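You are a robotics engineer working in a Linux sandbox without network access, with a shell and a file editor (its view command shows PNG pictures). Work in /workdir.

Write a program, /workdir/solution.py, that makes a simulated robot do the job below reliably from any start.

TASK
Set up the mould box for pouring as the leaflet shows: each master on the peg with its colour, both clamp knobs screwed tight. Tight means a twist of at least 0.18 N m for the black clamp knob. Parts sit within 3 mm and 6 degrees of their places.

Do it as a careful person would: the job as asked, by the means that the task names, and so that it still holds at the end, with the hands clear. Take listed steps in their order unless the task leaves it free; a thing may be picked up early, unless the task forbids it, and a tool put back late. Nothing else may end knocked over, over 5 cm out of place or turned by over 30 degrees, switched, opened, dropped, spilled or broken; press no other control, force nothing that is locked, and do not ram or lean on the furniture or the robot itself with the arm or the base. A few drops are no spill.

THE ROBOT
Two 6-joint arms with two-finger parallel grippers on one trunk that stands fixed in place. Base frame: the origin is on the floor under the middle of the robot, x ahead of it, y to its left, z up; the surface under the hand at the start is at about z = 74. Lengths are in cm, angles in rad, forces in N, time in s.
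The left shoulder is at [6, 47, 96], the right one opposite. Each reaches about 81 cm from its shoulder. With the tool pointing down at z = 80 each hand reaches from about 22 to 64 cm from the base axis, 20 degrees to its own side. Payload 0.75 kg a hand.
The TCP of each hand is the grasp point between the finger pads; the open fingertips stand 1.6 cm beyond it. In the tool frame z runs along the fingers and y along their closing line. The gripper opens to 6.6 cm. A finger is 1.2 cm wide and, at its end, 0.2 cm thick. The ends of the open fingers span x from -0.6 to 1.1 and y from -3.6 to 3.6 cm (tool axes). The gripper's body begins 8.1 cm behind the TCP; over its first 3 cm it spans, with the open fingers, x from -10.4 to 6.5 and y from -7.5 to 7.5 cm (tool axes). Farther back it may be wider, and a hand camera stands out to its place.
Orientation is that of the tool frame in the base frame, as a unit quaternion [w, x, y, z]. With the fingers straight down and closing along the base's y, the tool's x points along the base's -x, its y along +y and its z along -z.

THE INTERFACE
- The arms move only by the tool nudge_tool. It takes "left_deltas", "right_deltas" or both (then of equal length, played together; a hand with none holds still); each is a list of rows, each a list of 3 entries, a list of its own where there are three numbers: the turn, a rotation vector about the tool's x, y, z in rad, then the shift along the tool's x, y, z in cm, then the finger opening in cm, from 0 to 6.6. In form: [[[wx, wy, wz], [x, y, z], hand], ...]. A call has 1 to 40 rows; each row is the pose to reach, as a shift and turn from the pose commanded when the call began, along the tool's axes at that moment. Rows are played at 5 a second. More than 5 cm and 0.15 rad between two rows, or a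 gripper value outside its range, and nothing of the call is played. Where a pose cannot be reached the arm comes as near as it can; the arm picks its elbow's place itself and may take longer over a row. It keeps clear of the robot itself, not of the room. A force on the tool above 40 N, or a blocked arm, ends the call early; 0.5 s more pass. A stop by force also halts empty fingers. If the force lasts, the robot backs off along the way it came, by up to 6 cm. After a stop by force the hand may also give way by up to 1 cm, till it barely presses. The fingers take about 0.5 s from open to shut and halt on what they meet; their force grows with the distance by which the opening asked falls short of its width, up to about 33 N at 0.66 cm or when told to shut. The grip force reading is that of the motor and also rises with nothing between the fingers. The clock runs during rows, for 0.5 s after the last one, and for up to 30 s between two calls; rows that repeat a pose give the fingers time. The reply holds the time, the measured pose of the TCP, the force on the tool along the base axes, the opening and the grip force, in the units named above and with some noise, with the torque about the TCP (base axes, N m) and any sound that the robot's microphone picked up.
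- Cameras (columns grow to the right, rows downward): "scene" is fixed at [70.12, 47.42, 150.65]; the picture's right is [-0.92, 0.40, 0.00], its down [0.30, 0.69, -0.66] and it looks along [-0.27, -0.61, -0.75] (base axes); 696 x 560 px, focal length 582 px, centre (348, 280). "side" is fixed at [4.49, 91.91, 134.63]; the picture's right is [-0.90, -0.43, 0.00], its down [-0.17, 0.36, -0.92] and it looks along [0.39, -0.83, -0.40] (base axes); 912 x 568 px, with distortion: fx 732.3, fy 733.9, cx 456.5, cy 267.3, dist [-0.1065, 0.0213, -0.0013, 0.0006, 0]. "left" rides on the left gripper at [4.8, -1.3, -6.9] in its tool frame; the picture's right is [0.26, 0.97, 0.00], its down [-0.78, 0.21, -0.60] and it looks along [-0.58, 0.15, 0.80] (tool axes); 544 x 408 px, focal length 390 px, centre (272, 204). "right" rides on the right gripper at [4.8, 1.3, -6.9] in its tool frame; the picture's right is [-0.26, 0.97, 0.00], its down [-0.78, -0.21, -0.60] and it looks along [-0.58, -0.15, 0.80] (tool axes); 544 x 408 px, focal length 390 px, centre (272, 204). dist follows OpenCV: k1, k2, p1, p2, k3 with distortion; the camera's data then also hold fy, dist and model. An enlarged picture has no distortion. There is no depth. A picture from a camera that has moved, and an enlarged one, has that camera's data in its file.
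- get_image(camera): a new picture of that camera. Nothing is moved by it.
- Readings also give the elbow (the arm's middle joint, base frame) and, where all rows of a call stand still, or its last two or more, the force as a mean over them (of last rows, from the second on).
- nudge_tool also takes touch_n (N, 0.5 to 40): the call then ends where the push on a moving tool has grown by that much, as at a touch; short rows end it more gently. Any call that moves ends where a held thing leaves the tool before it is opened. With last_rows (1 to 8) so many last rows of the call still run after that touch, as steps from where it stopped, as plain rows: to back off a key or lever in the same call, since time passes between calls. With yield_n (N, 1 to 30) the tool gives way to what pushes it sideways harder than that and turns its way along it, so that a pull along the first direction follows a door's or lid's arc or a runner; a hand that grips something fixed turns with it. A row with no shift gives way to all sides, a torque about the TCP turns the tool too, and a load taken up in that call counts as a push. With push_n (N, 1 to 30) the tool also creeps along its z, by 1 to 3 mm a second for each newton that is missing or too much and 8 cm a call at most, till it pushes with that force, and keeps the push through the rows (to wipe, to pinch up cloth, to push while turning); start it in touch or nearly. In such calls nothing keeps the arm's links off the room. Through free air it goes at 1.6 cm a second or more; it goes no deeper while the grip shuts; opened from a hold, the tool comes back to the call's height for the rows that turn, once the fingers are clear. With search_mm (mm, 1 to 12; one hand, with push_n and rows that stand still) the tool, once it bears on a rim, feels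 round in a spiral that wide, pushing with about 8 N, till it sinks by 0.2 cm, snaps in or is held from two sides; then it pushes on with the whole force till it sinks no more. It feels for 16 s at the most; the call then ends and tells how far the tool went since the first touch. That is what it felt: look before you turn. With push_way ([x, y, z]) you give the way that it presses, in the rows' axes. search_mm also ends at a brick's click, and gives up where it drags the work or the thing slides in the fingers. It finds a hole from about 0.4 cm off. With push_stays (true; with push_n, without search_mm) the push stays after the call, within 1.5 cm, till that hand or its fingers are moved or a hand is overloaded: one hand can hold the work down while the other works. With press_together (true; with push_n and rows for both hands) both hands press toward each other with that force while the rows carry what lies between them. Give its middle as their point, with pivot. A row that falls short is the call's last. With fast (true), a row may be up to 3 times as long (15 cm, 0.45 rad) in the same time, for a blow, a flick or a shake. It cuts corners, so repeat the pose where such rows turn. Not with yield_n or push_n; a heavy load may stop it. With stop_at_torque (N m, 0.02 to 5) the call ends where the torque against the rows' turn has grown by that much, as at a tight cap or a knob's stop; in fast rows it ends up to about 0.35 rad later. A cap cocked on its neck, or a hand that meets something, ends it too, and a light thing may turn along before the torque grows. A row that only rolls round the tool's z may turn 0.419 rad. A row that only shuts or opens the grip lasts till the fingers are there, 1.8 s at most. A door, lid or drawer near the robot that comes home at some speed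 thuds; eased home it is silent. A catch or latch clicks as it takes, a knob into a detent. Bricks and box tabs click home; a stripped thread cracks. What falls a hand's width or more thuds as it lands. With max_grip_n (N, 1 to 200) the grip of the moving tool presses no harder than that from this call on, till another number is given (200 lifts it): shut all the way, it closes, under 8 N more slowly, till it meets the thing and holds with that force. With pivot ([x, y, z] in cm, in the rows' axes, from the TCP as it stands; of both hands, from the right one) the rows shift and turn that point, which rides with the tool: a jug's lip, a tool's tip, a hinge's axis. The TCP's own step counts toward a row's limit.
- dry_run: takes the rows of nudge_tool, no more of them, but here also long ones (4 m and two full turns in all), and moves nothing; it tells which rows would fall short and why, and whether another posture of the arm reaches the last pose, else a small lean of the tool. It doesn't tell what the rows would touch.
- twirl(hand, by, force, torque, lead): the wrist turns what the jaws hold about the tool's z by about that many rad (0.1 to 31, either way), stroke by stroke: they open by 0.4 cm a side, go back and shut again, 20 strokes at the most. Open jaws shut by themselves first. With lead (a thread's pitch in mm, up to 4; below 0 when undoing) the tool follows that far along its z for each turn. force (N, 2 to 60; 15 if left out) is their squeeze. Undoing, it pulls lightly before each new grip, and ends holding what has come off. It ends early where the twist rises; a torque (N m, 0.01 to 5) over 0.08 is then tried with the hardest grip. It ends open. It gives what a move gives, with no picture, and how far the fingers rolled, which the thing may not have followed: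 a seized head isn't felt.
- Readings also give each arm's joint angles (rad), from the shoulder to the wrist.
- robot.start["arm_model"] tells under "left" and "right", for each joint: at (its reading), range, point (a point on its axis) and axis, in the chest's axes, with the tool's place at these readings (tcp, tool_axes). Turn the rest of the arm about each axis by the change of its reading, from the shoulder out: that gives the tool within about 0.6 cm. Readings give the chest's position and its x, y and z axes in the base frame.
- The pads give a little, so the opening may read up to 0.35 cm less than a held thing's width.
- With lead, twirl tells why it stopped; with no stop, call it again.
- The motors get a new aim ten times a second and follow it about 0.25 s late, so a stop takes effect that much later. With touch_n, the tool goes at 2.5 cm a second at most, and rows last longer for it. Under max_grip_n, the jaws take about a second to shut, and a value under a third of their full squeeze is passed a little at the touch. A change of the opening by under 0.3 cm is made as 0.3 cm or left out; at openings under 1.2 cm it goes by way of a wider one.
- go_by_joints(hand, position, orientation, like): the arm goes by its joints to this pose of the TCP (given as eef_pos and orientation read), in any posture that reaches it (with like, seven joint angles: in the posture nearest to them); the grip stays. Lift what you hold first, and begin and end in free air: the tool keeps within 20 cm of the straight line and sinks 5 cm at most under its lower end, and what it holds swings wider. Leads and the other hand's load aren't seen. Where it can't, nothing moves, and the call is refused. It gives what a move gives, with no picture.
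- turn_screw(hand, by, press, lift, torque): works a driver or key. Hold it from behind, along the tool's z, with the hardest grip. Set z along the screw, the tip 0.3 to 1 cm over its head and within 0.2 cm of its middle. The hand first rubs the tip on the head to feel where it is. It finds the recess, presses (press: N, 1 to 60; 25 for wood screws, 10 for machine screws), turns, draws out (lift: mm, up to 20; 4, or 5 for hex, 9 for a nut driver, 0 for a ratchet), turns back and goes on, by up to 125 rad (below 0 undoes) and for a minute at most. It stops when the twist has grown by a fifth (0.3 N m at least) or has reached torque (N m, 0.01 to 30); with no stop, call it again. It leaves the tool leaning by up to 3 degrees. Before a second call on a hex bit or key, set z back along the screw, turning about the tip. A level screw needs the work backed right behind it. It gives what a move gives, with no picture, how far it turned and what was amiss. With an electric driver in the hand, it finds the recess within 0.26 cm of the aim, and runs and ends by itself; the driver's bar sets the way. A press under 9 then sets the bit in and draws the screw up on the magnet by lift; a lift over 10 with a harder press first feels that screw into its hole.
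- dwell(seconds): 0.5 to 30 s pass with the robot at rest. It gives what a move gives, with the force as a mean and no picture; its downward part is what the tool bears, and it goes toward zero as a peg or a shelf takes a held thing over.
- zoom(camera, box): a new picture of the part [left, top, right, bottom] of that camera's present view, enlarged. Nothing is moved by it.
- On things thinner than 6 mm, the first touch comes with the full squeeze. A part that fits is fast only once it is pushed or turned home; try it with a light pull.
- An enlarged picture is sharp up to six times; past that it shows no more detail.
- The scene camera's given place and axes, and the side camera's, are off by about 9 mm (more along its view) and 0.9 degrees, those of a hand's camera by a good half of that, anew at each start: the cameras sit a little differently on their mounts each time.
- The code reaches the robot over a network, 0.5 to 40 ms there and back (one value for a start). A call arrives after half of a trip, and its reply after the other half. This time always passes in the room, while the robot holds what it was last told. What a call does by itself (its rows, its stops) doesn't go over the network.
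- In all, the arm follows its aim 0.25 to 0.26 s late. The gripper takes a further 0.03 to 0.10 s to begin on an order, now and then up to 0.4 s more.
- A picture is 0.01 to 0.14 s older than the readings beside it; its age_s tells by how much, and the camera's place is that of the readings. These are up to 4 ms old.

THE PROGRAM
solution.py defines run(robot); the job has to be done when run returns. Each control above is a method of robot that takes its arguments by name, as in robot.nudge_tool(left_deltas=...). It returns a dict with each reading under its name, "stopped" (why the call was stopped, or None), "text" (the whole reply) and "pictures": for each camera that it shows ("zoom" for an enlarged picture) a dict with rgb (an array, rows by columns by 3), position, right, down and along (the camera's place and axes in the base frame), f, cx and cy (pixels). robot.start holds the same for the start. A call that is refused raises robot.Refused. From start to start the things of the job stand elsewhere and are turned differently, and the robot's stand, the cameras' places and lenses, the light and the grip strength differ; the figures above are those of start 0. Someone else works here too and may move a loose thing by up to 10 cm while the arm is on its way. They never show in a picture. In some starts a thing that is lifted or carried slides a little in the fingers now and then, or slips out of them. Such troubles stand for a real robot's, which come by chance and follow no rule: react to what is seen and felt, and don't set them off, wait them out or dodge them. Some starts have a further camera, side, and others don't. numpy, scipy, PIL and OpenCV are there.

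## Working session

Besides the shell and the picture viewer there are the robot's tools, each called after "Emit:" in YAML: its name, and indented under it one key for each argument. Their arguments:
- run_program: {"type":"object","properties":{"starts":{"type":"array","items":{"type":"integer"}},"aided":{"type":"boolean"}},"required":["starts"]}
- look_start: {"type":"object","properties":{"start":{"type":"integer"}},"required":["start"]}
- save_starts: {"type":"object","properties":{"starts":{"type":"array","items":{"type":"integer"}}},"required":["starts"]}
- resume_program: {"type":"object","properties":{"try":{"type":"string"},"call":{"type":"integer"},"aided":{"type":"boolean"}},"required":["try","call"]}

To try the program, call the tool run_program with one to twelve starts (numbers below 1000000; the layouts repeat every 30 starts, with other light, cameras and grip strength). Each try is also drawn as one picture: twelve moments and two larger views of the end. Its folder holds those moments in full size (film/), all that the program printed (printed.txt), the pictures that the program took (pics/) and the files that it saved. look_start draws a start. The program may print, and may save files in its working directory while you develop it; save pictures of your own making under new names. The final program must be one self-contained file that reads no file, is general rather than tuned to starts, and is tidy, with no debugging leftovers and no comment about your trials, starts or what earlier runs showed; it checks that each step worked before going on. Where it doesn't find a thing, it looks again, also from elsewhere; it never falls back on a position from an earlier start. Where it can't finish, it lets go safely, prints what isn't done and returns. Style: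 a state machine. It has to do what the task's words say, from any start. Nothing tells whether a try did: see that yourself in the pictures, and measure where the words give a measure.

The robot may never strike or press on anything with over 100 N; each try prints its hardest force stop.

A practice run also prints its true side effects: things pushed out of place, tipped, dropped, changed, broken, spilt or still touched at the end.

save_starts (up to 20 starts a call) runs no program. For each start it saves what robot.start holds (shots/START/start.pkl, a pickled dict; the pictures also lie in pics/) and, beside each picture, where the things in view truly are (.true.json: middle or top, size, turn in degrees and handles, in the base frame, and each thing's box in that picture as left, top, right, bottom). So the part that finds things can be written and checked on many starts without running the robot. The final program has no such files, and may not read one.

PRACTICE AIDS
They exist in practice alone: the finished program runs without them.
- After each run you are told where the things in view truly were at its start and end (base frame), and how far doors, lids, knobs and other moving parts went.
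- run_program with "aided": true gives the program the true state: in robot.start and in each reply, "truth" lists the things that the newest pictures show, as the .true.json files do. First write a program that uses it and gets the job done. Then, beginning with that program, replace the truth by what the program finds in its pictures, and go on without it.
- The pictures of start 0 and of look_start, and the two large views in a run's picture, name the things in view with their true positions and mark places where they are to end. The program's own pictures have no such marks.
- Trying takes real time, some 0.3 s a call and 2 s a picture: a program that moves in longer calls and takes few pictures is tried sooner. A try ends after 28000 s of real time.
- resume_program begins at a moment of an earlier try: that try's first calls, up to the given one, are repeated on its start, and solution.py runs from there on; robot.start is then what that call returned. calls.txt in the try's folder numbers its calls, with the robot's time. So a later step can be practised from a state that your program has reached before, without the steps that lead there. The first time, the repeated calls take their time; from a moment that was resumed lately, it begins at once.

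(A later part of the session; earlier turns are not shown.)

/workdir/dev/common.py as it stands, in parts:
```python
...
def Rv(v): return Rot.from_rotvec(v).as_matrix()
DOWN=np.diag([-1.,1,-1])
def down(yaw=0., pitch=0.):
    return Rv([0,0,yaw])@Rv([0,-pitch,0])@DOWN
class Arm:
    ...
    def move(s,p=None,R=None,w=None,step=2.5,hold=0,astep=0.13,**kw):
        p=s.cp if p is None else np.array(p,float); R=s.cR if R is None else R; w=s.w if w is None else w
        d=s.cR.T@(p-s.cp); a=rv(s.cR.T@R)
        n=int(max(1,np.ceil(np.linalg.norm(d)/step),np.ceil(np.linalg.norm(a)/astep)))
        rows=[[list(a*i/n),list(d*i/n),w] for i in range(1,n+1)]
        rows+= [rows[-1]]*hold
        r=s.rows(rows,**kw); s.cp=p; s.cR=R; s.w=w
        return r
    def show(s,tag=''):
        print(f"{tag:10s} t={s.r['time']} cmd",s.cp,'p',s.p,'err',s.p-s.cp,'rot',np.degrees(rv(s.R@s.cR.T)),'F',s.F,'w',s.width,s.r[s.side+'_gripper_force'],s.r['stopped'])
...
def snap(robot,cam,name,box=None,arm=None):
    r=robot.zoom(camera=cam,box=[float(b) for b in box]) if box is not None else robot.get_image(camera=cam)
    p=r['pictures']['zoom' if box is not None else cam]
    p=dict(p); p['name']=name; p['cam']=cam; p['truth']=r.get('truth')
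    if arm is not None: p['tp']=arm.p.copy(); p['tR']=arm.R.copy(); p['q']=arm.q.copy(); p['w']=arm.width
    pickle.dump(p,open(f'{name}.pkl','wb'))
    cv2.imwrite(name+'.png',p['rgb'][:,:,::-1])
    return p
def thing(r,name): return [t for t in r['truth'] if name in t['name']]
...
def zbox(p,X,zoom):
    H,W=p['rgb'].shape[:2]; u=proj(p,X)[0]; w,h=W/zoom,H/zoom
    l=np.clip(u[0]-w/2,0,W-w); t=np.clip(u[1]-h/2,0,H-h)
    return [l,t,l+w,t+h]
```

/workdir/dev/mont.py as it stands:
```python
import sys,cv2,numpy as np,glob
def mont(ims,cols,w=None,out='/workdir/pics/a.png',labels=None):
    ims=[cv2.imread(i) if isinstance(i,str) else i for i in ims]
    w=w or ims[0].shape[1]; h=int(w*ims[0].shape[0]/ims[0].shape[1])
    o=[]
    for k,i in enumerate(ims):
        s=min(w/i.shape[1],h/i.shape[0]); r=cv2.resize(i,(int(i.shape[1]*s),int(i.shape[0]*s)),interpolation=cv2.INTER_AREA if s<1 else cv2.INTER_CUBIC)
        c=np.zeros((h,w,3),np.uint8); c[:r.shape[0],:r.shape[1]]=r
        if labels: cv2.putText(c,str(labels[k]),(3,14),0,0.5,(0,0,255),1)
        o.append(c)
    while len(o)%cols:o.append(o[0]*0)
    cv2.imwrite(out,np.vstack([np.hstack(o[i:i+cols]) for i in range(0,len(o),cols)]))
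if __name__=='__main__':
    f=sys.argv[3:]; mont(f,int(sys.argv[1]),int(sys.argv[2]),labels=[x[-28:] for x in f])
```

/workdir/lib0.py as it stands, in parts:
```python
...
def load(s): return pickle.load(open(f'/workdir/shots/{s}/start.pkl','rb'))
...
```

View /workdir/pics/a.png

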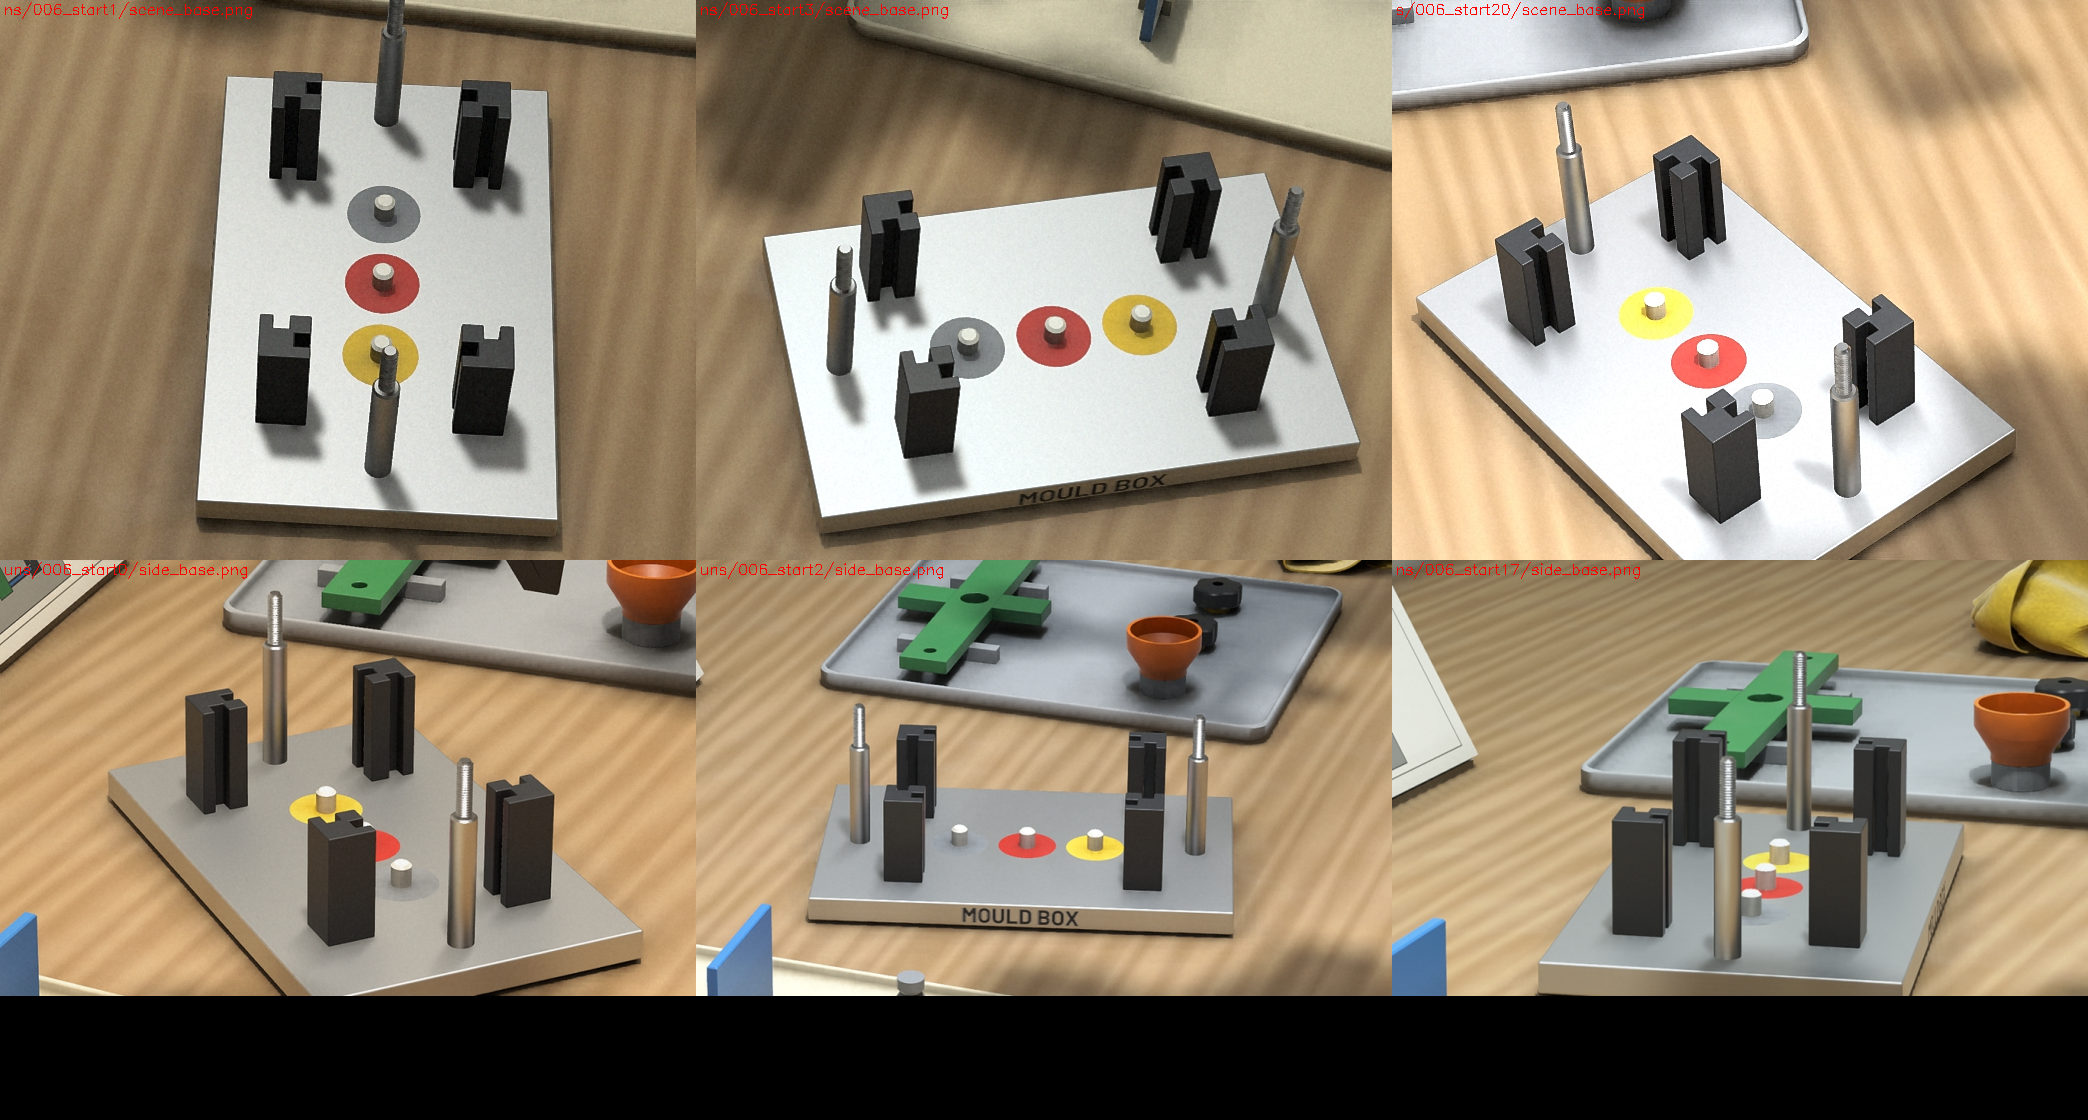

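```bash
cd /workdir; cat > dev/meas0.py <<'E'
import pickle,numpy as np,cv2
np.set_printoptions(precision=2,suppress=True)
def pnp(f,X,U):
    p=pickle.load(open(f,'rb')); K=np.array([[p['f'],0,p['cx']],[0,p['f'],p['cy']],[0,0,1]])
    ok,r,t=cv2.solvePnP(np.array(X,float),np.array(U,float),K,None,flags=cv2.SOLVEPNP_SQPNP)
    R=cv2.Rodrigues(r)[0]; C=-R.T@t.ravel()
    print('err',cv2.projectPoints(np.array(X,float),r,t,K,None)[0].reshape(-1,2)-U)
    def bp(u,ax,val):
        d=R.T@np.linalg.inv(K)@[u[0],u[1],1]; return C+d*(val-C[ax])/d[ax]
    return bp
bp=pnp('runs/006_start3/scene_base.pkl',[[-10.3,6.6,0],[10.3,6.6,0],[10.3,-6.6,0],[-10.3,-6.6,0]],[[68,237],[569,173],[663,442],[126,517]])
for n,u in dict(red=(1054,336),redL=(1017,337),redR=(1091,335),yel=(1140,325),grey=(967,348),rod=(839,368),postbl=(904,458),postbr=(953,452),post2l=(1211,417),post2r=(1259,411),far1=(867,301),far2=(1163,263)).items(): print(n,bp((u[0]-696,u[1]),2,0))
print('platebottom',bp((824-696,533),1,-6.6))
print('posttop',bp((902-696,397),1,-4.6),bp((956-696,391),1,-4.6))
print('rodtop',bp((845-696,249),1,0),'shoulder',bp((843-696,284),1,0),'peg',bp((1055-696,323),1,0))
E
python3 dev/meas0.py; python3 dev/mont.py 3 696 runs/006_start{1,3}/scene_cross.png runs/006_start2/side_cup.png runs/006_start{2,17}/side_yellow.png runs/006_start2/side_short.png
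```

```text
err [[ 0.37  0.1 ]
 [-0.41 -0.2 ]
 [ 0.36  0.24]
 [-0.31 -0.14]]
red [0.03 0.03 0.  ]
redL [-1.4   0.22  0.  ]
redR [ 1.46 -0.15  0.  ]
yel [ 3.45  0.01 -0.  ]
grey [-3.42  0.02  0.  ]
rod [-8.48 -0.12  0.  ]
postbl [-6.8  -4.55  0.  ]
postbr [-4.93 -4.58  0.  ]
post2l [ 5.07 -4.6   0.  ]
post2r [ 6.94 -4.62  0.  ]
far1 [-6.83  2.84  0.  ]
far2 [5.09 2.8  0.  ]
platebottom [-10.19  -6.6   -1.19]
posttop [-7.07 -4.6   4.24] [-5.07 -4.6   4.16]
rodtop [-8.43 -0.    7.42] shoulder [-8.44  0.    5.28] peg [-0.03  0.    0.93]
```

View /workdir/pics/a.png

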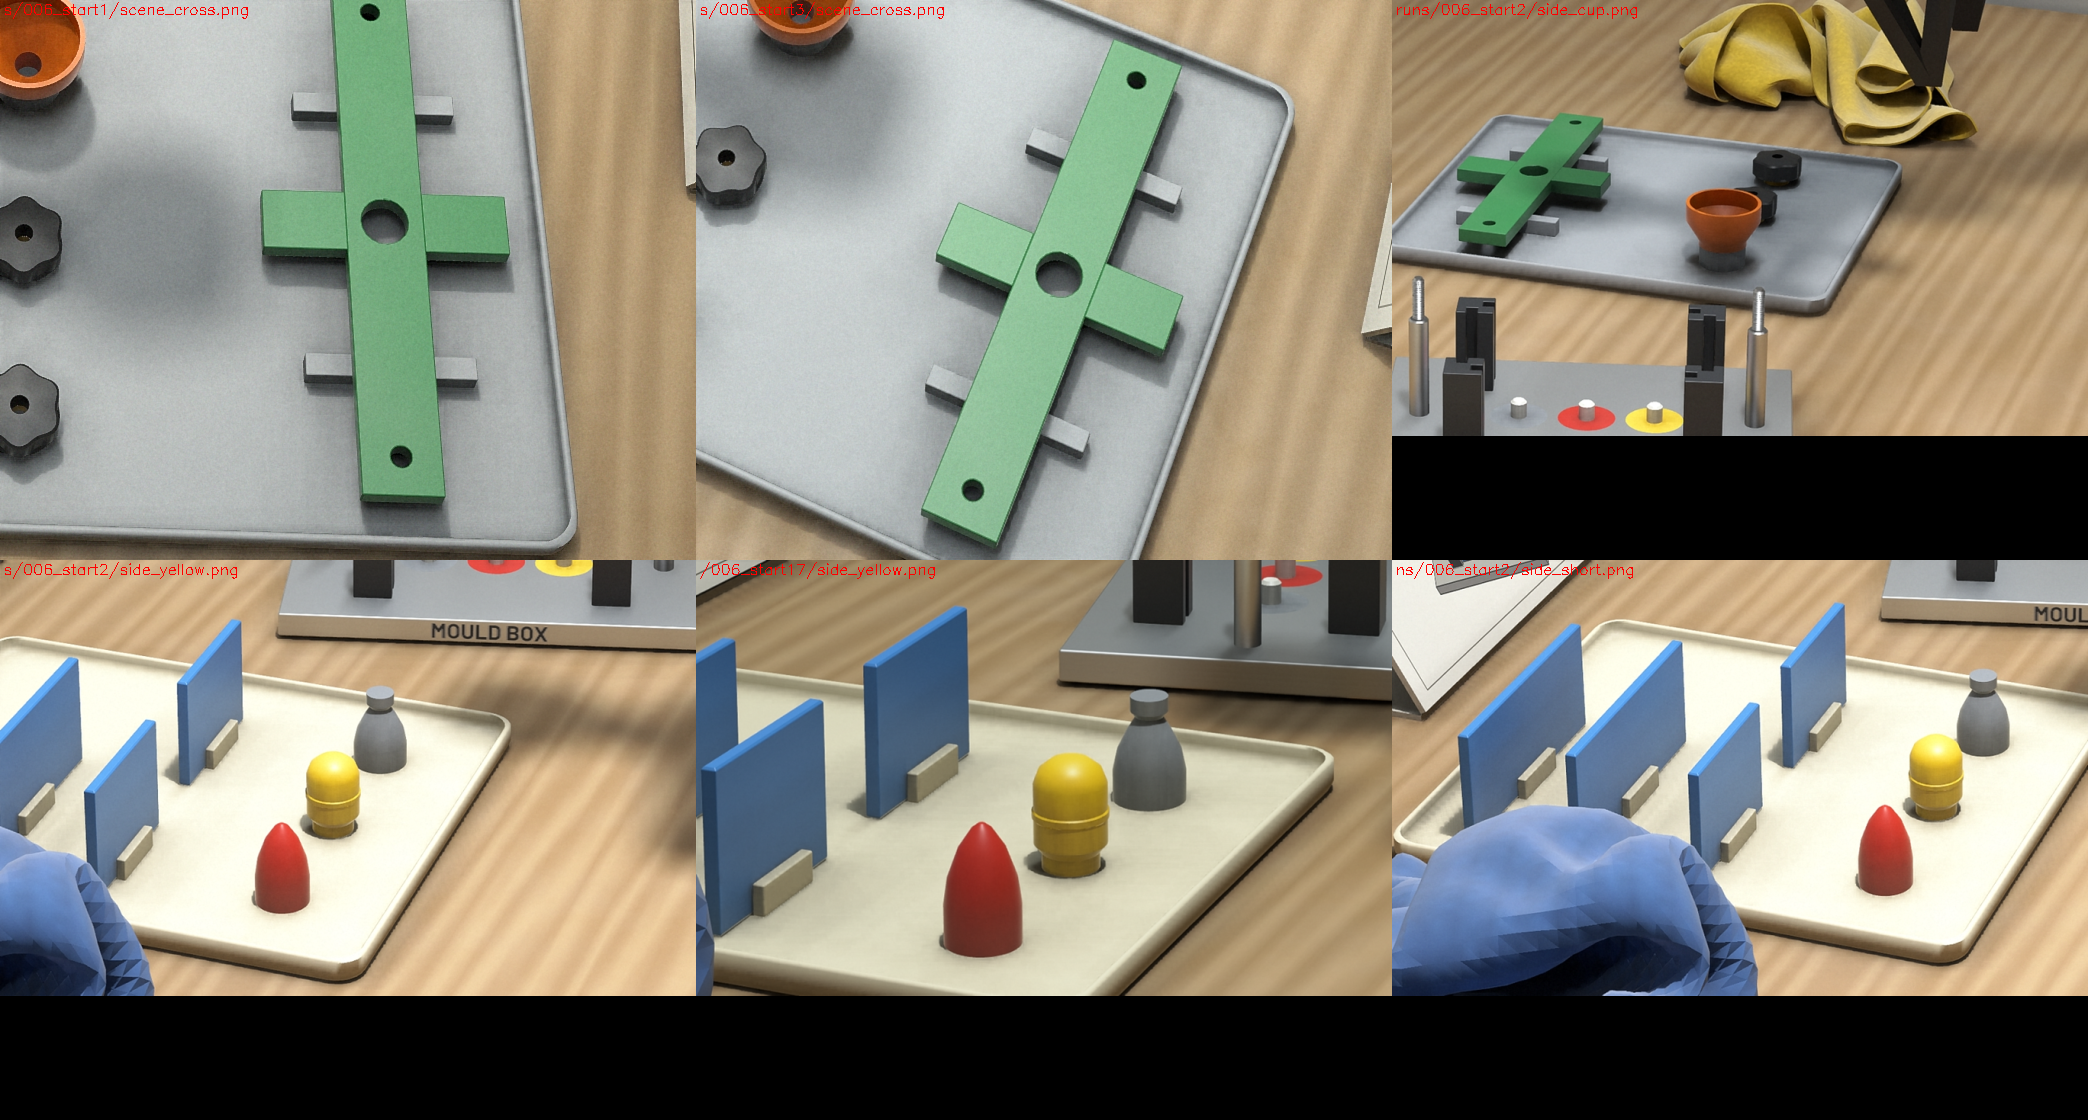

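```bash
cd /workdir; cat > dev/t3.py <<'E'
CAM={'left':(np.array([4.8,-1.3,-6.9]),np.array([-0.58,0.15,0.80])),'right':(np.array([4.8,1.3,-6.9]),np.array([-0.58,-0.15,0.80]))}
SH={'left':np.array([6,47,96.]),'right':np.array([6,-47,96.])}
def view(a,X,yaw,pitch,dist,roll=0):
    R=Rv([0,0,yaw])@Rv([roll,0,0])@Rv([0,-pitch,0])@DOWN
    c=CAM[a.side][0]; d=np.array([-4.8,-c[1],9.5]); d/=np.linalg.norm(d)
    p=np.array(X)-R@(c+d*dist)
    wr=p-20*R[:,2]
    r=np.linalg.norm(wr-SH[a.side])
    return p,R,(30<r<59.5 and p[2]>87 and (p[0]<58 or p[2]<92))
def run(robot):
    rng=np.random.default_rng(1)
    s=robot.start
    L=Arm(robot,'left'); Rr=Arm(robot,'right')
    B=np.array(thing(s,'base')[0]['centre']); B[2]=76
    T=np.array(thing(s,'yellow tank')[0]['centre'])+[6,0,0]
    L.move([30,35,103],down())
    k=0
    while k<45:
        p,R,ok=view(Rr,B+rng.normal(size=3)*[1.5,1.5,0],rng.uniform(-0.9,2.4),rng.uniform(-0.35,0.25)*(k%2),rng.uniform(22,34),rng.uniform(-.2,.2)*(k%2))
        if not ok: continue
        Rr.move(p,R,step=4); Rr.show(f'r{k}'); snap(robot,'right',f'r{k:02d}',arm=Rr); k+=1
    for nm,z,zoom in (('cup',0,4),('knob',0,5),('cross',0,1)):
        X=np.array(thing(s,nm)[0]['centre'])
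        for j,(yaw,pitch) in enumerate(((0,0),(0.6,0.45),(-0.5,-0.3))):
            p,R,ok=view(Rr,X,yaw,pitch,22)
            Rr.move(p,R,step=4); q=snap(robot,'right',f'{nm}{j}',arm=Rr)
            snap(robot,'right',f'{nm}{j}z',zbox(q,X,2.5),arm=Rr)
    Rr.move([30,-35,100],down())
    for w in (6.6,5.5,4.5,3.5,2.5,1.5,0.6,0):
        Rr.move(w=w,hold=2); snap(robot,'right',f'fr{w}',arm=Rr)
    k=0
    while k<30:
        p,R,ok=view(L,T+rng.normal(size=3)*[1.5,1.5,0],rng.uniform(-1.6,0.9),rng.uniform(-0.35,0.25)*(k%2),rng.uniform(24,34),rng.uniform(-.2,.2)*(k%2))
        if not ok: continue
        L.move(p,R,step=4); L.show(f'l{k}'); snap(robot,'left',f'l{k:02d}',arm=L); k+=1
    for nm in ('grey noz','yellow tank','red nose','short'):
        X=np.array(thing(s,nm)[0]['centre'])
        for j,(yaw,pitch) in enumerate(((0,0.6),(-1.57,0.5))):
            p,R,ok=view(L,X,yaw,pitch,22)
            L.move(p,R,step=4); q=snap(robot,'left',f'{nm[:3]}{j}',arm=L)
            snap(robot,'left',f'{nm[:3]}{j}z',zbox(q,X,2.5),arm=L)
    L.move([30,35,100],down())
    for w in (6.6,5.5,4.5,3.5,2.5,1.5,0.6,0):
        L.move(w=w,hold=2); snap(robot,'left',f'fl{w}',arm=L)
E
cat dev/common.py dev/t3.py > solution.py
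```

```text
(no output)
```

Emit:
run_program:
  starts: [2,6,10]
  aided: true

```text
start 2: the program ran to its end; ended at 264 s after 236 calls; force stops 0; side effects: none; picture: runs/007_start2/film.png
truly, at the start (base frame, cm): mould box base middle [48.6, -13.5, 78.4], turned -166.0 degrees; grey nozzle master middle [48.0, 5.8, 76.1], turned -90.0 degrees; red nose master middle [48.0, 18.2, 76.2], turned -90.0 degrees; yellow tank master middle [48.0, 12.0, 76.2], turned -90.0 degrees; long mould wall middle [66.0, 15.5, 77.0], turned -90.0 degrees; short mould wall middle [55.5, 17.5, 77.0], turned -90.0 degrees; long mould wall middle [61.0, 15.5, 77.0], turned -90.0 degrees; short mould wall middle [55.5, 7.5, 77.0], turned -90.0 degrees; green clamp cross middle [61.0, -42.8, 75.7], turned -89.0 degrees; orange pouring cup middle [48.0, -37.0, 76.3], turned -89.0 degrees; black clamp knob middle [48.0, -43.8, 75.2], turned -89.0 degrees; black clamp knob middle [48.1, -50.0, 75.2], turned -89.0 degrees; grey mould tray middle [54.0, -42.9, 74.8], turned -89.0 degrees; cream mould tray middle [56.0, 12.0, 74.7], turned -90.0 degrees
truly, at the end (base frame, cm): mould box base middle [48.6, -13.5, 78.4], turned -166.0 degrees; grey nozzle master middle [48.0, 5.8, 76.1], turned -90.0 degrees; red nose master middle [48.0, 18.2, 76.2], turned -90.0 degrees; yellow tank master middle [48.0, 12.0, 76.2], turned -90.0 degrees; long mould wall middle [66.0, 15.5, 77.0], turned -90.0 degrees; short mould wall middle [55.5, 17.5, 77.0], turned -90.0 degrees; long mould wall middle [61.0, 15.5, 77.0], turned -90.0 degrees; short mould wall middle [55.5, 7.5, 77.0], turned -90.0 degrees; green clamp cross middle [61.0, -42.8, 75.7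], turned -89.0 degrees; orange pouring cup middle [48.0, -37.0, 76.3], turned -89.0 degrees; black clamp knob middle [48.0, -43.8, 75.2], turned -89.0 degrees; black clamp knob middle [48.1, -50.0, 75.2], turned -89.0 degrees; blue t-shirt middle [53.7, 40.8, 78.6], its own corners (two of the hem, then the upper outer ends) [[54.3, 43.5, 78.6], [44.5, 39.6, 74.1], [52.2, 43.3, 74.1], [60.3, 29.2, 74.1]], the middle of its top edge [52.7, 37.7, 74.7], 12% lying open; grey mould tray middle [54.0, -42.9, 74.8], turned -89.0 degrees; cream mould tray middle [56.0, 12.0, 74.7], turned -90.0 degrees; yellow duster middle [49.3, -67.6, 75.6], its own corners [[53.8, -64.3, 74.1], [60.3, -73.0, 74.1], [39.9, -63.6, 74.5], [38.1, -60.3, 75.1]], 24% lying open
 w 6.6 0.0 None
l13        t=185.3 cmd [40.43  8.9  95.97] p [40.45  8.83 95.11] err [ 0.02 -0.07 -0.86] rot [ 0.49  1.05 -0.16] F [ 2.9 -3.  -1.2] w 6.6 0.0 None
l14        t=188.9 cmd [52.83 21.61 97.2 ] p [52.67 21.47 97.06] err [-0.16 -0.14 -0.14] rot [-0.82  0.31  0.28] F [-6.7  3.9 -1.3] w 6.6 0.1 None
l15        t=191.5 cmd [42.76 12.15 95.12] p [42.67 12.14 94.25] err [-0.09 -0.01 -0.87] rot [ 0.36  1.13 -0.2 ] F [ 4.3 -3.9 -0.3] w 6.6 0.0 None
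l16        t=193.9 cmd [51.77 17.29 95.3 ] p [51.68 17.31 95.27] err [-0.09  0.02 -0.03] rot [-0.49  0.5   0.45] F [-6.2  3.3 -1.8] w 6.6 0.1 None
l17        t=197.3 cmd [48.17 10.84 97.92] p [48.32 10.84 96.67] err [ 0.15  0.   -1.25] rot [0.58 1.29 0.11] F [ 8.7 -6.2  1.5] w 6.6 0.0 None
l18        t=201.1 cmd [49.06 22.16 98.98] p [49.13 21.97 97.94] err [ 0.07 -0.19 -1.04] rot [0.04 1.38 0.3 ] F [ 6.3 -3.2  0.2] w 6.6 0.1 None
l19        t=203.8 cmd [51.59 13.99 91.25] p [51.37 14.18 91.44] err [-0.22  0.19  0.19] rot [-0.13  0.43 -0.22] F [-5.6  2.9 -0.1] w 6.6 0.0 None
l20        t=206.8 cmd [50.89 24.66 97.3 ] p [50.82 24.45 96.25] err [-0.07 -0.21 -1.05] rot [0.26 1.38 0.17] F [ 5.8 -3.2  0.1] w 6.6 0.1 None
l21        t=208.5 cmd [48.65 14.7  91.73] p [48.64 14.28 91.79] err [-0.01 -0.42  0.06] rot [-0.47  0.41 -0.04] F [-5.4  3.4 -0.3] w 6.6 0.1 None
l22        t=209.7 cmd [46.97 18.95 93.86] p [47.02 18.62 92.75] err [ 0.05 -0.33 -1.11] rot [ 0.41  1.45 -0.35] F [ 5.  -3.7 -0.5] w 6.6 0.1 None
l23        t=213.2 cmd [49.64  9.88 93.65] p [49.57 10.16 93.99] err [-0.07  0.28  0.34] rot [-0.33  0.22 -0.21] F [-5.4  3.6 -2.3] w 6.6 0.0 None
l24        t=216.0 cmd [44.44 17.25 97.97] p [44.67 17.32 97.22] err [ 0.23  0.07 -0.75] rot [0.07 1.17 0.41] F [ 4.7 -3.7  1.1] w 6.6 0.1 None
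l25        t=217.4 cmd [42.22 15.15 98.01] p [42.31 15.12 97.25] err [ 0.09 -0.03 -0.76] rot [0.3  1.11 0.39] F [ 3.8 -5.   0.7] w 6.6 0.0 None
l26        t=218.9 cmd [52.84 18.78 93.52] p [52.82 18.72 93.5 ] err [-0.02 -0.06 -0.02] rot [-0.41  0.23  0.35] F [-5.9  2.7 -1.1] w 6.6 0.0 None
l27        t=221.3 cmd [41.87 11.83 97.64] p [41.9  11.64 96.7 ] err [ 0.03 -0.19 -0.94] rot [ 0.42  1.17 -0.24] F [ 5.1 -4.5  1.4] w 6.6 0.1 None
l28        t=223.3 cmd [47.97 20.08 96.81] p [47.65 20.13 96.85] err [-0.32  0.05  0.04] rot [-0.28  0.2   0.18] F [-4.5  3.4 -1.4] w 6.6 0.0 None
l29        t=226.2 cmd [45.41  7.74 91.32] p [45.22  7.76 91.42] err [-0.19  0.02  0.1 ] rot [-0.29  0.23 -0.15] F [-4.6  5.2 -0.9] w 6.6 0.1 None

start 6: the program ran to its end; ended at 266 s after 236 calls; force stops 0; side effects: none; picture: runs/007_start6/film.png
truly, at the start (base frame, cm): mould box base middle [49.1, -12.1, 78.4], turned 145.0 degrees; grey nozzle master middle [48.0, 5.8, 76.1], turned -90.0 degrees; red nose master middle [48.0, 18.2, 76.2], turned -90.0 degrees; yellow tank master middle [48.0, 12.0, 76.2], turned -90.0 degrees; long mould wall middle [66.0, 15.5, 77.0], turned -90.0 degrees; short mould wall middle [55.5, 17.5, 77.0], turned -90.0 degrees; long mould wall middle [61.0, 15.5, 77.0], turned -90.0 degrees; short mould wall middle [55.5, 7.5, 77.0], turned -90.0 degrees; green clamp cross middle [62.9, -42.3, 75.7], turned -90.0 degrees; orange pouring cup middle [50.0, -36.1, 76.3], turned -90.0 degrees; black clamp knob middle [49.9, -42.9, 75.2], turned -90.0 degrees; black clamp knob middle [49.9, -49.1, 75.2], turned -90.0 degrees; cream mould tray middle [56.0, 12.0, 74.7], turned -90.0 degrees; blue t-shirt middle [53.7, 40.8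, 78.6], its own corners (two of the hem, then the upper outer ends) [[54.2, 43.5, 78.6], [44.5, 39.6, 74.1], [52.1, 43.4, 74.1], [60.3, 29.3, 74.1]], the middle of its top edge [52.7, 37.7, 74.7], 12% lying open
truly, at the end (base frame, cm): mould box base middle [49.1, -12.1, 78.4], turned 145.0 degrees; grey nozzle master middle [48.0, 5.8, 76.1], turned -90.0 degrees; red nose master middle [48.0, 18.2, 76.2], turned -90.0 degrees; yellow tank master middle [48.0, 12.0, 76.2], turned -90.0 degrees; long mould wall middle [66.0, 15.5, 77.0], turned -90.0 degrees; short mould wall middle [55.5, 17.5, 77.0], turned -90.0 degrees; long mould wall middle [61.0, 15.5, 77.0], turned -90.0 degrees; short mould wall middle [55.5, 7.5, 77.0], turned -90.0 degrees; green clamp cross middle [62.9, -42.3, 75.7], turned -90.0 degrees; orange pouring cup middle [50.0, -36.1, 76.3], turned -90.0 degrees; black clamp knob middle [49.9, -42.9, 75.2], turned -90.0 degrees; black clamp knob middle [49.9, -49.1, 75.2], turned -90.0 degrees; blue t-shirt middle [53.7, 40.8, 78.6], its own corners (two of the hem, then the upper outer ends) [[54.2, 43.5, 78.6], [44.5, 39.6, 74.1], [52.1, 43.4, 74.1], [60.3, 29.3, 74.1]], the middle of its top edge [52.7, 37.7, 74.7], 12% lying open; grey mould tray middle [55.9, -42.2, 74.8], turned -90.0 degrees; yellow duster middle [49.3, -67.6, 75.6], its own corners [[53.8, -64.2, 74.1], [60.3, -72.9, 74.1], [39.9, -63.6, 74.5], [38.1, -60.3, 75.1]], 24% lying open; cream mould tray middle [56.0, 12.0, 74.7], turned -90.0 degrees
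e
l13        t=186.4 cmd [40.43  8.9  95.97] p [40.48  8.76 95.11] err [ 0.05 -0.14 -0.86] rot [ 0.54  0.82 -0.26] F [ 3.1 -4.1 -0.1] w 6.59 0.0 None
l14        t=190.0 cmd [52.83 21.61 97.2 ] p [52.7  21.52 97.19] err [-0.13 -0.09 -0.01] rot [-0.57  0.4   0.28] F [-6.   2.9 -0.8] w 6.59 0.0 None
l15        t=192.6 cmd [42.76 12.15 95.12] p [42.64 12.08 94.28] err [-0.12 -0.07 -0.84] rot [ 0.36  1.12 -0.22] F [ 5.2 -4.4  0.8] w 6.59 0.1 None
l16        t=194.9 cmd [51.77 17.29 95.3 ] p [51.54 17.21 95.34] err [-0.23 -0.08  0.04] rot [-0.44  0.18  0.55] F [-5.9  4.4 -1. ] w 6.59 0.0 None
l17        t=198.3 cmd [48.17 10.84 97.92] p [48.34 10.98 96.68] err [ 0.17  0.14 -1.24] rot [0.6  1.17 0.01] F [ 6.9 -4.6  0.9] w 6.59 0.1 None
l18        t=202.1 cmd [49.06 22.16 98.98] p [49.05 21.79 98.07] err [-0.01 -0.37 -0.91] rot [0.12 1.46 0.3 ] F [ 6.  -3.1  1.1] w 6.59 0.1 None
l19        t=204.9 cmd [51.59 13.99 91.25] p [51.37 14.2  91.36] err [-0.22  0.21  0.11] rot [-0.23  0.56 -0.11] F [-6.1  3.2 -0.9] w 6.59 0.1 None
l20        t=207.9 cmd [50.89 24.66 97.3 ] p [50.78 24.52 96.38] err [-0.11 -0.14 -0.92] rot [0.09 1.38 0.25] F [ 6.  -3.   1.9] w 6.59 0.0 None
l21        t=209.5 cmd [48.65 14.7  91.73] p [48.44 14.79 92.  ] err [-0.21  0.09  0.27] rot [-0.31  0.45 -0.04] F [-5.7  4.3 -0.4] w 6.59 0.2 None
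l22        t=210.5 cmd [46.97 18.95 93.86] p [46.95 18.87 93.12] err [-0.02 -0.08 -0.74] rot [ 0.53  0.89 -0.25] F [ 5.4 -3.3  0.2] w 6.59 0.1 None
l23        t=214.0 cmd [49.64  9.88 93.65] p [49.43 10.05 93.77] err [-0.21  0.17  0.12] rot [ 0.09  0.4  -0.22] F [-5.3  3.3 -0.1] w 6.59 0.0 None
l24        t=216.8 cmd [44.44 17.25 97.97] p [44.56 17.41 97.24] err [ 0.12  0.16 -0.73] rot [0.26 1.   0.55] F [ 5.  -3.1  1. ] w 6.59 0.1 None
l25        t=218.2 cmd [42.22 15.15 98.01] p [42.28 15.27 97.19] err [ 0.06  0.12 -0.82] rot [0.65 1.06 0.56] F [ 3.  -4.1  0.4] w 6.59 0.1 None
l26        t=219.8 cmd [52.84 18.78 93.52] p [52.78 18.79 93.6 ] err [-0.06  0.01  0.08] rot [-0.25  0.07  0.51] F [-7.1  3.8 -0.7] w 6.59 0.1 None
l27        t=222.2 cmd [41.87 11.83 97.64] p [41.93 11.69 96.83] err [ 0.06 -0.14 -0.81] rot [0.7  0.88 0.03] F [ 5.2 -4.7  1.9] w 6.59 0.0 None
l28        t=224.2 cmd [47.97 20.08 96.81] p [47.9  20.04 96.73] err [-0.07 -0.04 -0.08] rot [-0.32 -0.05  0.11] F [-4.3  3.  -2.2] w 6.59 0.0 None
l29        t=227.3 cmd [45.41  7.74 91.32] p [45.21  7.81 91.51] err [-0.2   0.07  0.19] rot [-0.38  0.11 -0.28] F [-4.1  5.4 -0.5] w 6.59 0.1 None

start 10: the program ran to its end; ended at 266 s after 236 calls; force stops 0; side effects: none; picture: runs/007_start10/film.png
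truly, at the start (base frame, cm): mould box base middle [50.1, -15.1, 78.4], turned -56.0 degrees; grey nozzle master middle [48.0, 5.8, 76.1], turned -90.0 degrees; red nose master middle [48.0, 18.2, 76.2], turned -90.0 degrees; yellow tank master middle [48.0, 12.0, 76.2], turned -90.0 degrees; long mould wall middle [66.0, 15.5, 77.0], turned -90.0 degrees; short mould wall middle [55.5, 17.5, 77.0], turned -90.0 degrees; long mould wall middle [61.0, 15.5, 77.0], turned -90.0 degrees; short mould wall middle [55.5, 7.5, 77.0], turned -90.0 degrees; green clamp cross middle [62.8, -40.8, 75.7], turned -88.0 degrees; orange pouring cup middle [49.5, -35.3, 76.3], turned -88.0 degrees; black clamp knob middle [49.8, -42.1, 75.2], turned -88.0 degrees; black clamp knob middle [50.0, -48.3, 75.2], turned -88.0 degrees; cream mould tray middle [56.0, 12.0, 74.7], turned -90.0 degrees; grey mould tray middle [55.8, -41.1, 74.8], turned -88.0 degrees; blue t-shirt middle [53.7, 40.8, 78.6], its own corners (two of the hem, then the upper outer ends) [[54.2, 43.5, 78.6], [44.5, 39.6, 74.1], [52.1, 43.4, 74.1], [60.3, 29.3, 74.1]], the middle of its top edge [52.7, 37.7, 74.7], 12% lying open
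truly, at the end (base frame, cm): mould box base middle [50.1, -15.1, 78.4], turned -56.0 degrees; grey nozzle master middle [48.0, 5.8, 76.1], turned -90.0 degrees; red nose master middle [48.0, 18.2, 76.2], turned -90.0 degrees; yellow tank master middle [48.0, 12.0, 76.2], turned -90.0 degrees; long mould wall middle [66.0, 15.5, 77.0], turned -90.0 degrees; short mould wall middle [55.5, 17.5, 77.0], turned -90.0 degrees; long mould wall middle [61.0, 15.5, 77.0], turned -90.0 degrees; short mould wall middle [55.5, 7.5, 77.0], turned -90.0 degrees; green clamp cross middle [62.8, -40.8, 75.7], turned -88.0 degrees; orange pouring cup middle [49.5, -35.3, 76.3], turned -88.0 degrees; black clamp knob middle [49.8, -42.1, 75.2], turned -88.0 degrees; black clamp knob middle [50.0, -48.3, 75.2], turned -88.0 degrees; blue t-shirt middle [53.7, 40.8, 78.6], its own corners (two of the hem, then the upper outer ends) [[54.2, 43.5, 78.6], [44.5, 39.6, 74.1], [52.1, 43.4, 74.1], [60.3, 29.3, 74.1]], the middle of its top edge [52.7, 37.7, 74.7], 12% lying open; grey mould tray middle [55.8, -41.1, 74.8], turned -88.0 degrees; yellow duster middle [49.3, -67.6, 75.6], its own corners [[53.8, -64.2, 74.1], [60.3, -72.9, 74.1], [39.9, -63.6, 74.5], [38.1, -60.3, 75.1]], 24% lying open; cream mould tray middle [56.0, 12.0, 74.7], turned -90.0 degrees
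13        t=186.5 cmd [40.43  8.9  95.97] p [40.37  8.87 95.07] err [-0.06 -0.03 -0.9 ] rot [ 0.7   1.1  -0.03] F [ 3.8 -5.4  0.3] w 6.61 0.0 None
l14        t=190.1 cmd [52.83 21.61 97.2 ] p [52.69 21.49 97.39] err [-0.14 -0.12  0.19] rot [-0.65  0.15  0.28] F [-5.9  4.5 -1.6] w 6.61 0.0 None
l15        t=192.7 cmd [42.76 12.15 95.12] p [42.75 12.15 94.32] err [-0.01  0.   -0.8 ] rot [ 0.6   1.21 -0.19] F [ 3.5 -4.6  0.5] w 6.61 0.1 None
l16        t=194.9 cmd [51.77 17.29 95.3 ] p [51.61 17.23 95.34] err [-0.16 -0.06  0.04] rot [-0.46  0.34  0.55] F [-5.4  3.2 -1. ] w 6.61 0.0 None
l17        t=198.3 cmd [48.17 10.84 97.92] p [48.34 10.89 96.71] err [ 0.17  0.05 -1.21] rot [ 0.91  1.36 -0.02] F [ 2.2 -2.4 -1.1] w 6.61 0.1 None
l18        t=202.1 cmd [49.06 22.16 98.98] p [49.05 22.07 98.04] err [-0.01 -0.09 -0.94] rot [0.04 1.38 0.14] F [ 5.7 -3.4  0.5] w 6.61 0.1 None
l19        t=204.9 cmd [51.59 13.99 91.25] p [51.45 14.27 91.4 ] err [-0.14  0.28  0.15] rot [-0.02  0.31 -0.21] F [-6.1  3.5 -0.8] w 6.61 0.2 None
l20        t=207.9 cmd [50.89 24.66 97.3 ] p [50.96 24.36 96.24] err [ 0.07 -0.3  -1.06] rot [0.01 1.13 0.17] F [ 5.  -2.7 -0.9] w 6.61 0.0 None
l21        t=209.5 cmd [48.65 14.7  91.73] p [48.36 14.62 91.88] err [-0.29 -0.08  0.15] rot [-0.39  0.1  -0.31] F [-5.8  4.1 -1.1] w 6.61 0.1 None
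l22        t=210.5 cmd [46.97 18.95 93.86] p [47.03 18.94 93.04] err [ 0.06 -0.01 -0.82] rot [0.53 0.89 0.01] F [ 5.3 -3.3  0. ] w 6.61 0.0 None
l23        t=213.9 cmd [49.64  9.88 93.65] p [49.55 10.03 93.81] err [-0.09  0.15  0.16] rot [ 0.19  0.45 -0.23] F [-4.6  3.9 -0.7] w 6.61 0.0 None
l24        t=216.7 cmd [44.44 17.25 97.97] p [44.64 17.19 97.14] err [ 0.2  -0.06 -0.83] rot [0.24 0.89 0.41] F [ 5.  -4.5  1.5] w 6.61 0.1 None
l25        t=218.1 cmd [42.22 15.15 98.01] p [42.27 15.09 97.26] err [ 0.05 -0.06 -0.75] rot [0.51 1.02 0.29] F [ 4.  -4.4  0.1] w 6.61 0.0 None
l26        t=219.7 cmd [52.84 18.78 93.52] p [52.77 18.92 93.81] err [-0.07  0.14  0.29] rot [-0.08  0.08  0.51] F [-5.7  3.1 -0.7] w 6.61 0.2 None
l27        t=222.2 cmd [41.87 11.83 97.64] p [41.84 11.74 96.74] err [-0.03 -0.09 -0.9 ] rot [ 0.55  0.68 -0.08] F [ 4.7 -4.3  0.6] w 6.61 0.1 None
l28        t=224.2 cmd [47.97 20.08 96.81] p [47.95 20.01 96.97] err [-0.02 -0.07  0.16] rot [-0.6   0.15  0.27] F [-5.9  3.4 -1.9] w 6.61 0.0 None
l29        t=227.2 cmd [45.41  7.74 91.32] p [45.36  7.72 91.58] err [-0.05 -0.02  0.26] rot [-0.4   0.22 -0.16] F [-4.6  5.7 -0.2] w 6.61 0.0 None
```

```bash
cd /workdir; d=runs/007_start2; python3 dev/mont.py 4 480 $d/cup{1,2}z.png $d/knob{0,1}z.png $d/gre1z.png $d/yel1z.png $d/red1z.png $d/sho1z.png $d/fr{6.6,3.5,2.5,0.6}.png
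```

```text
(no output)
```

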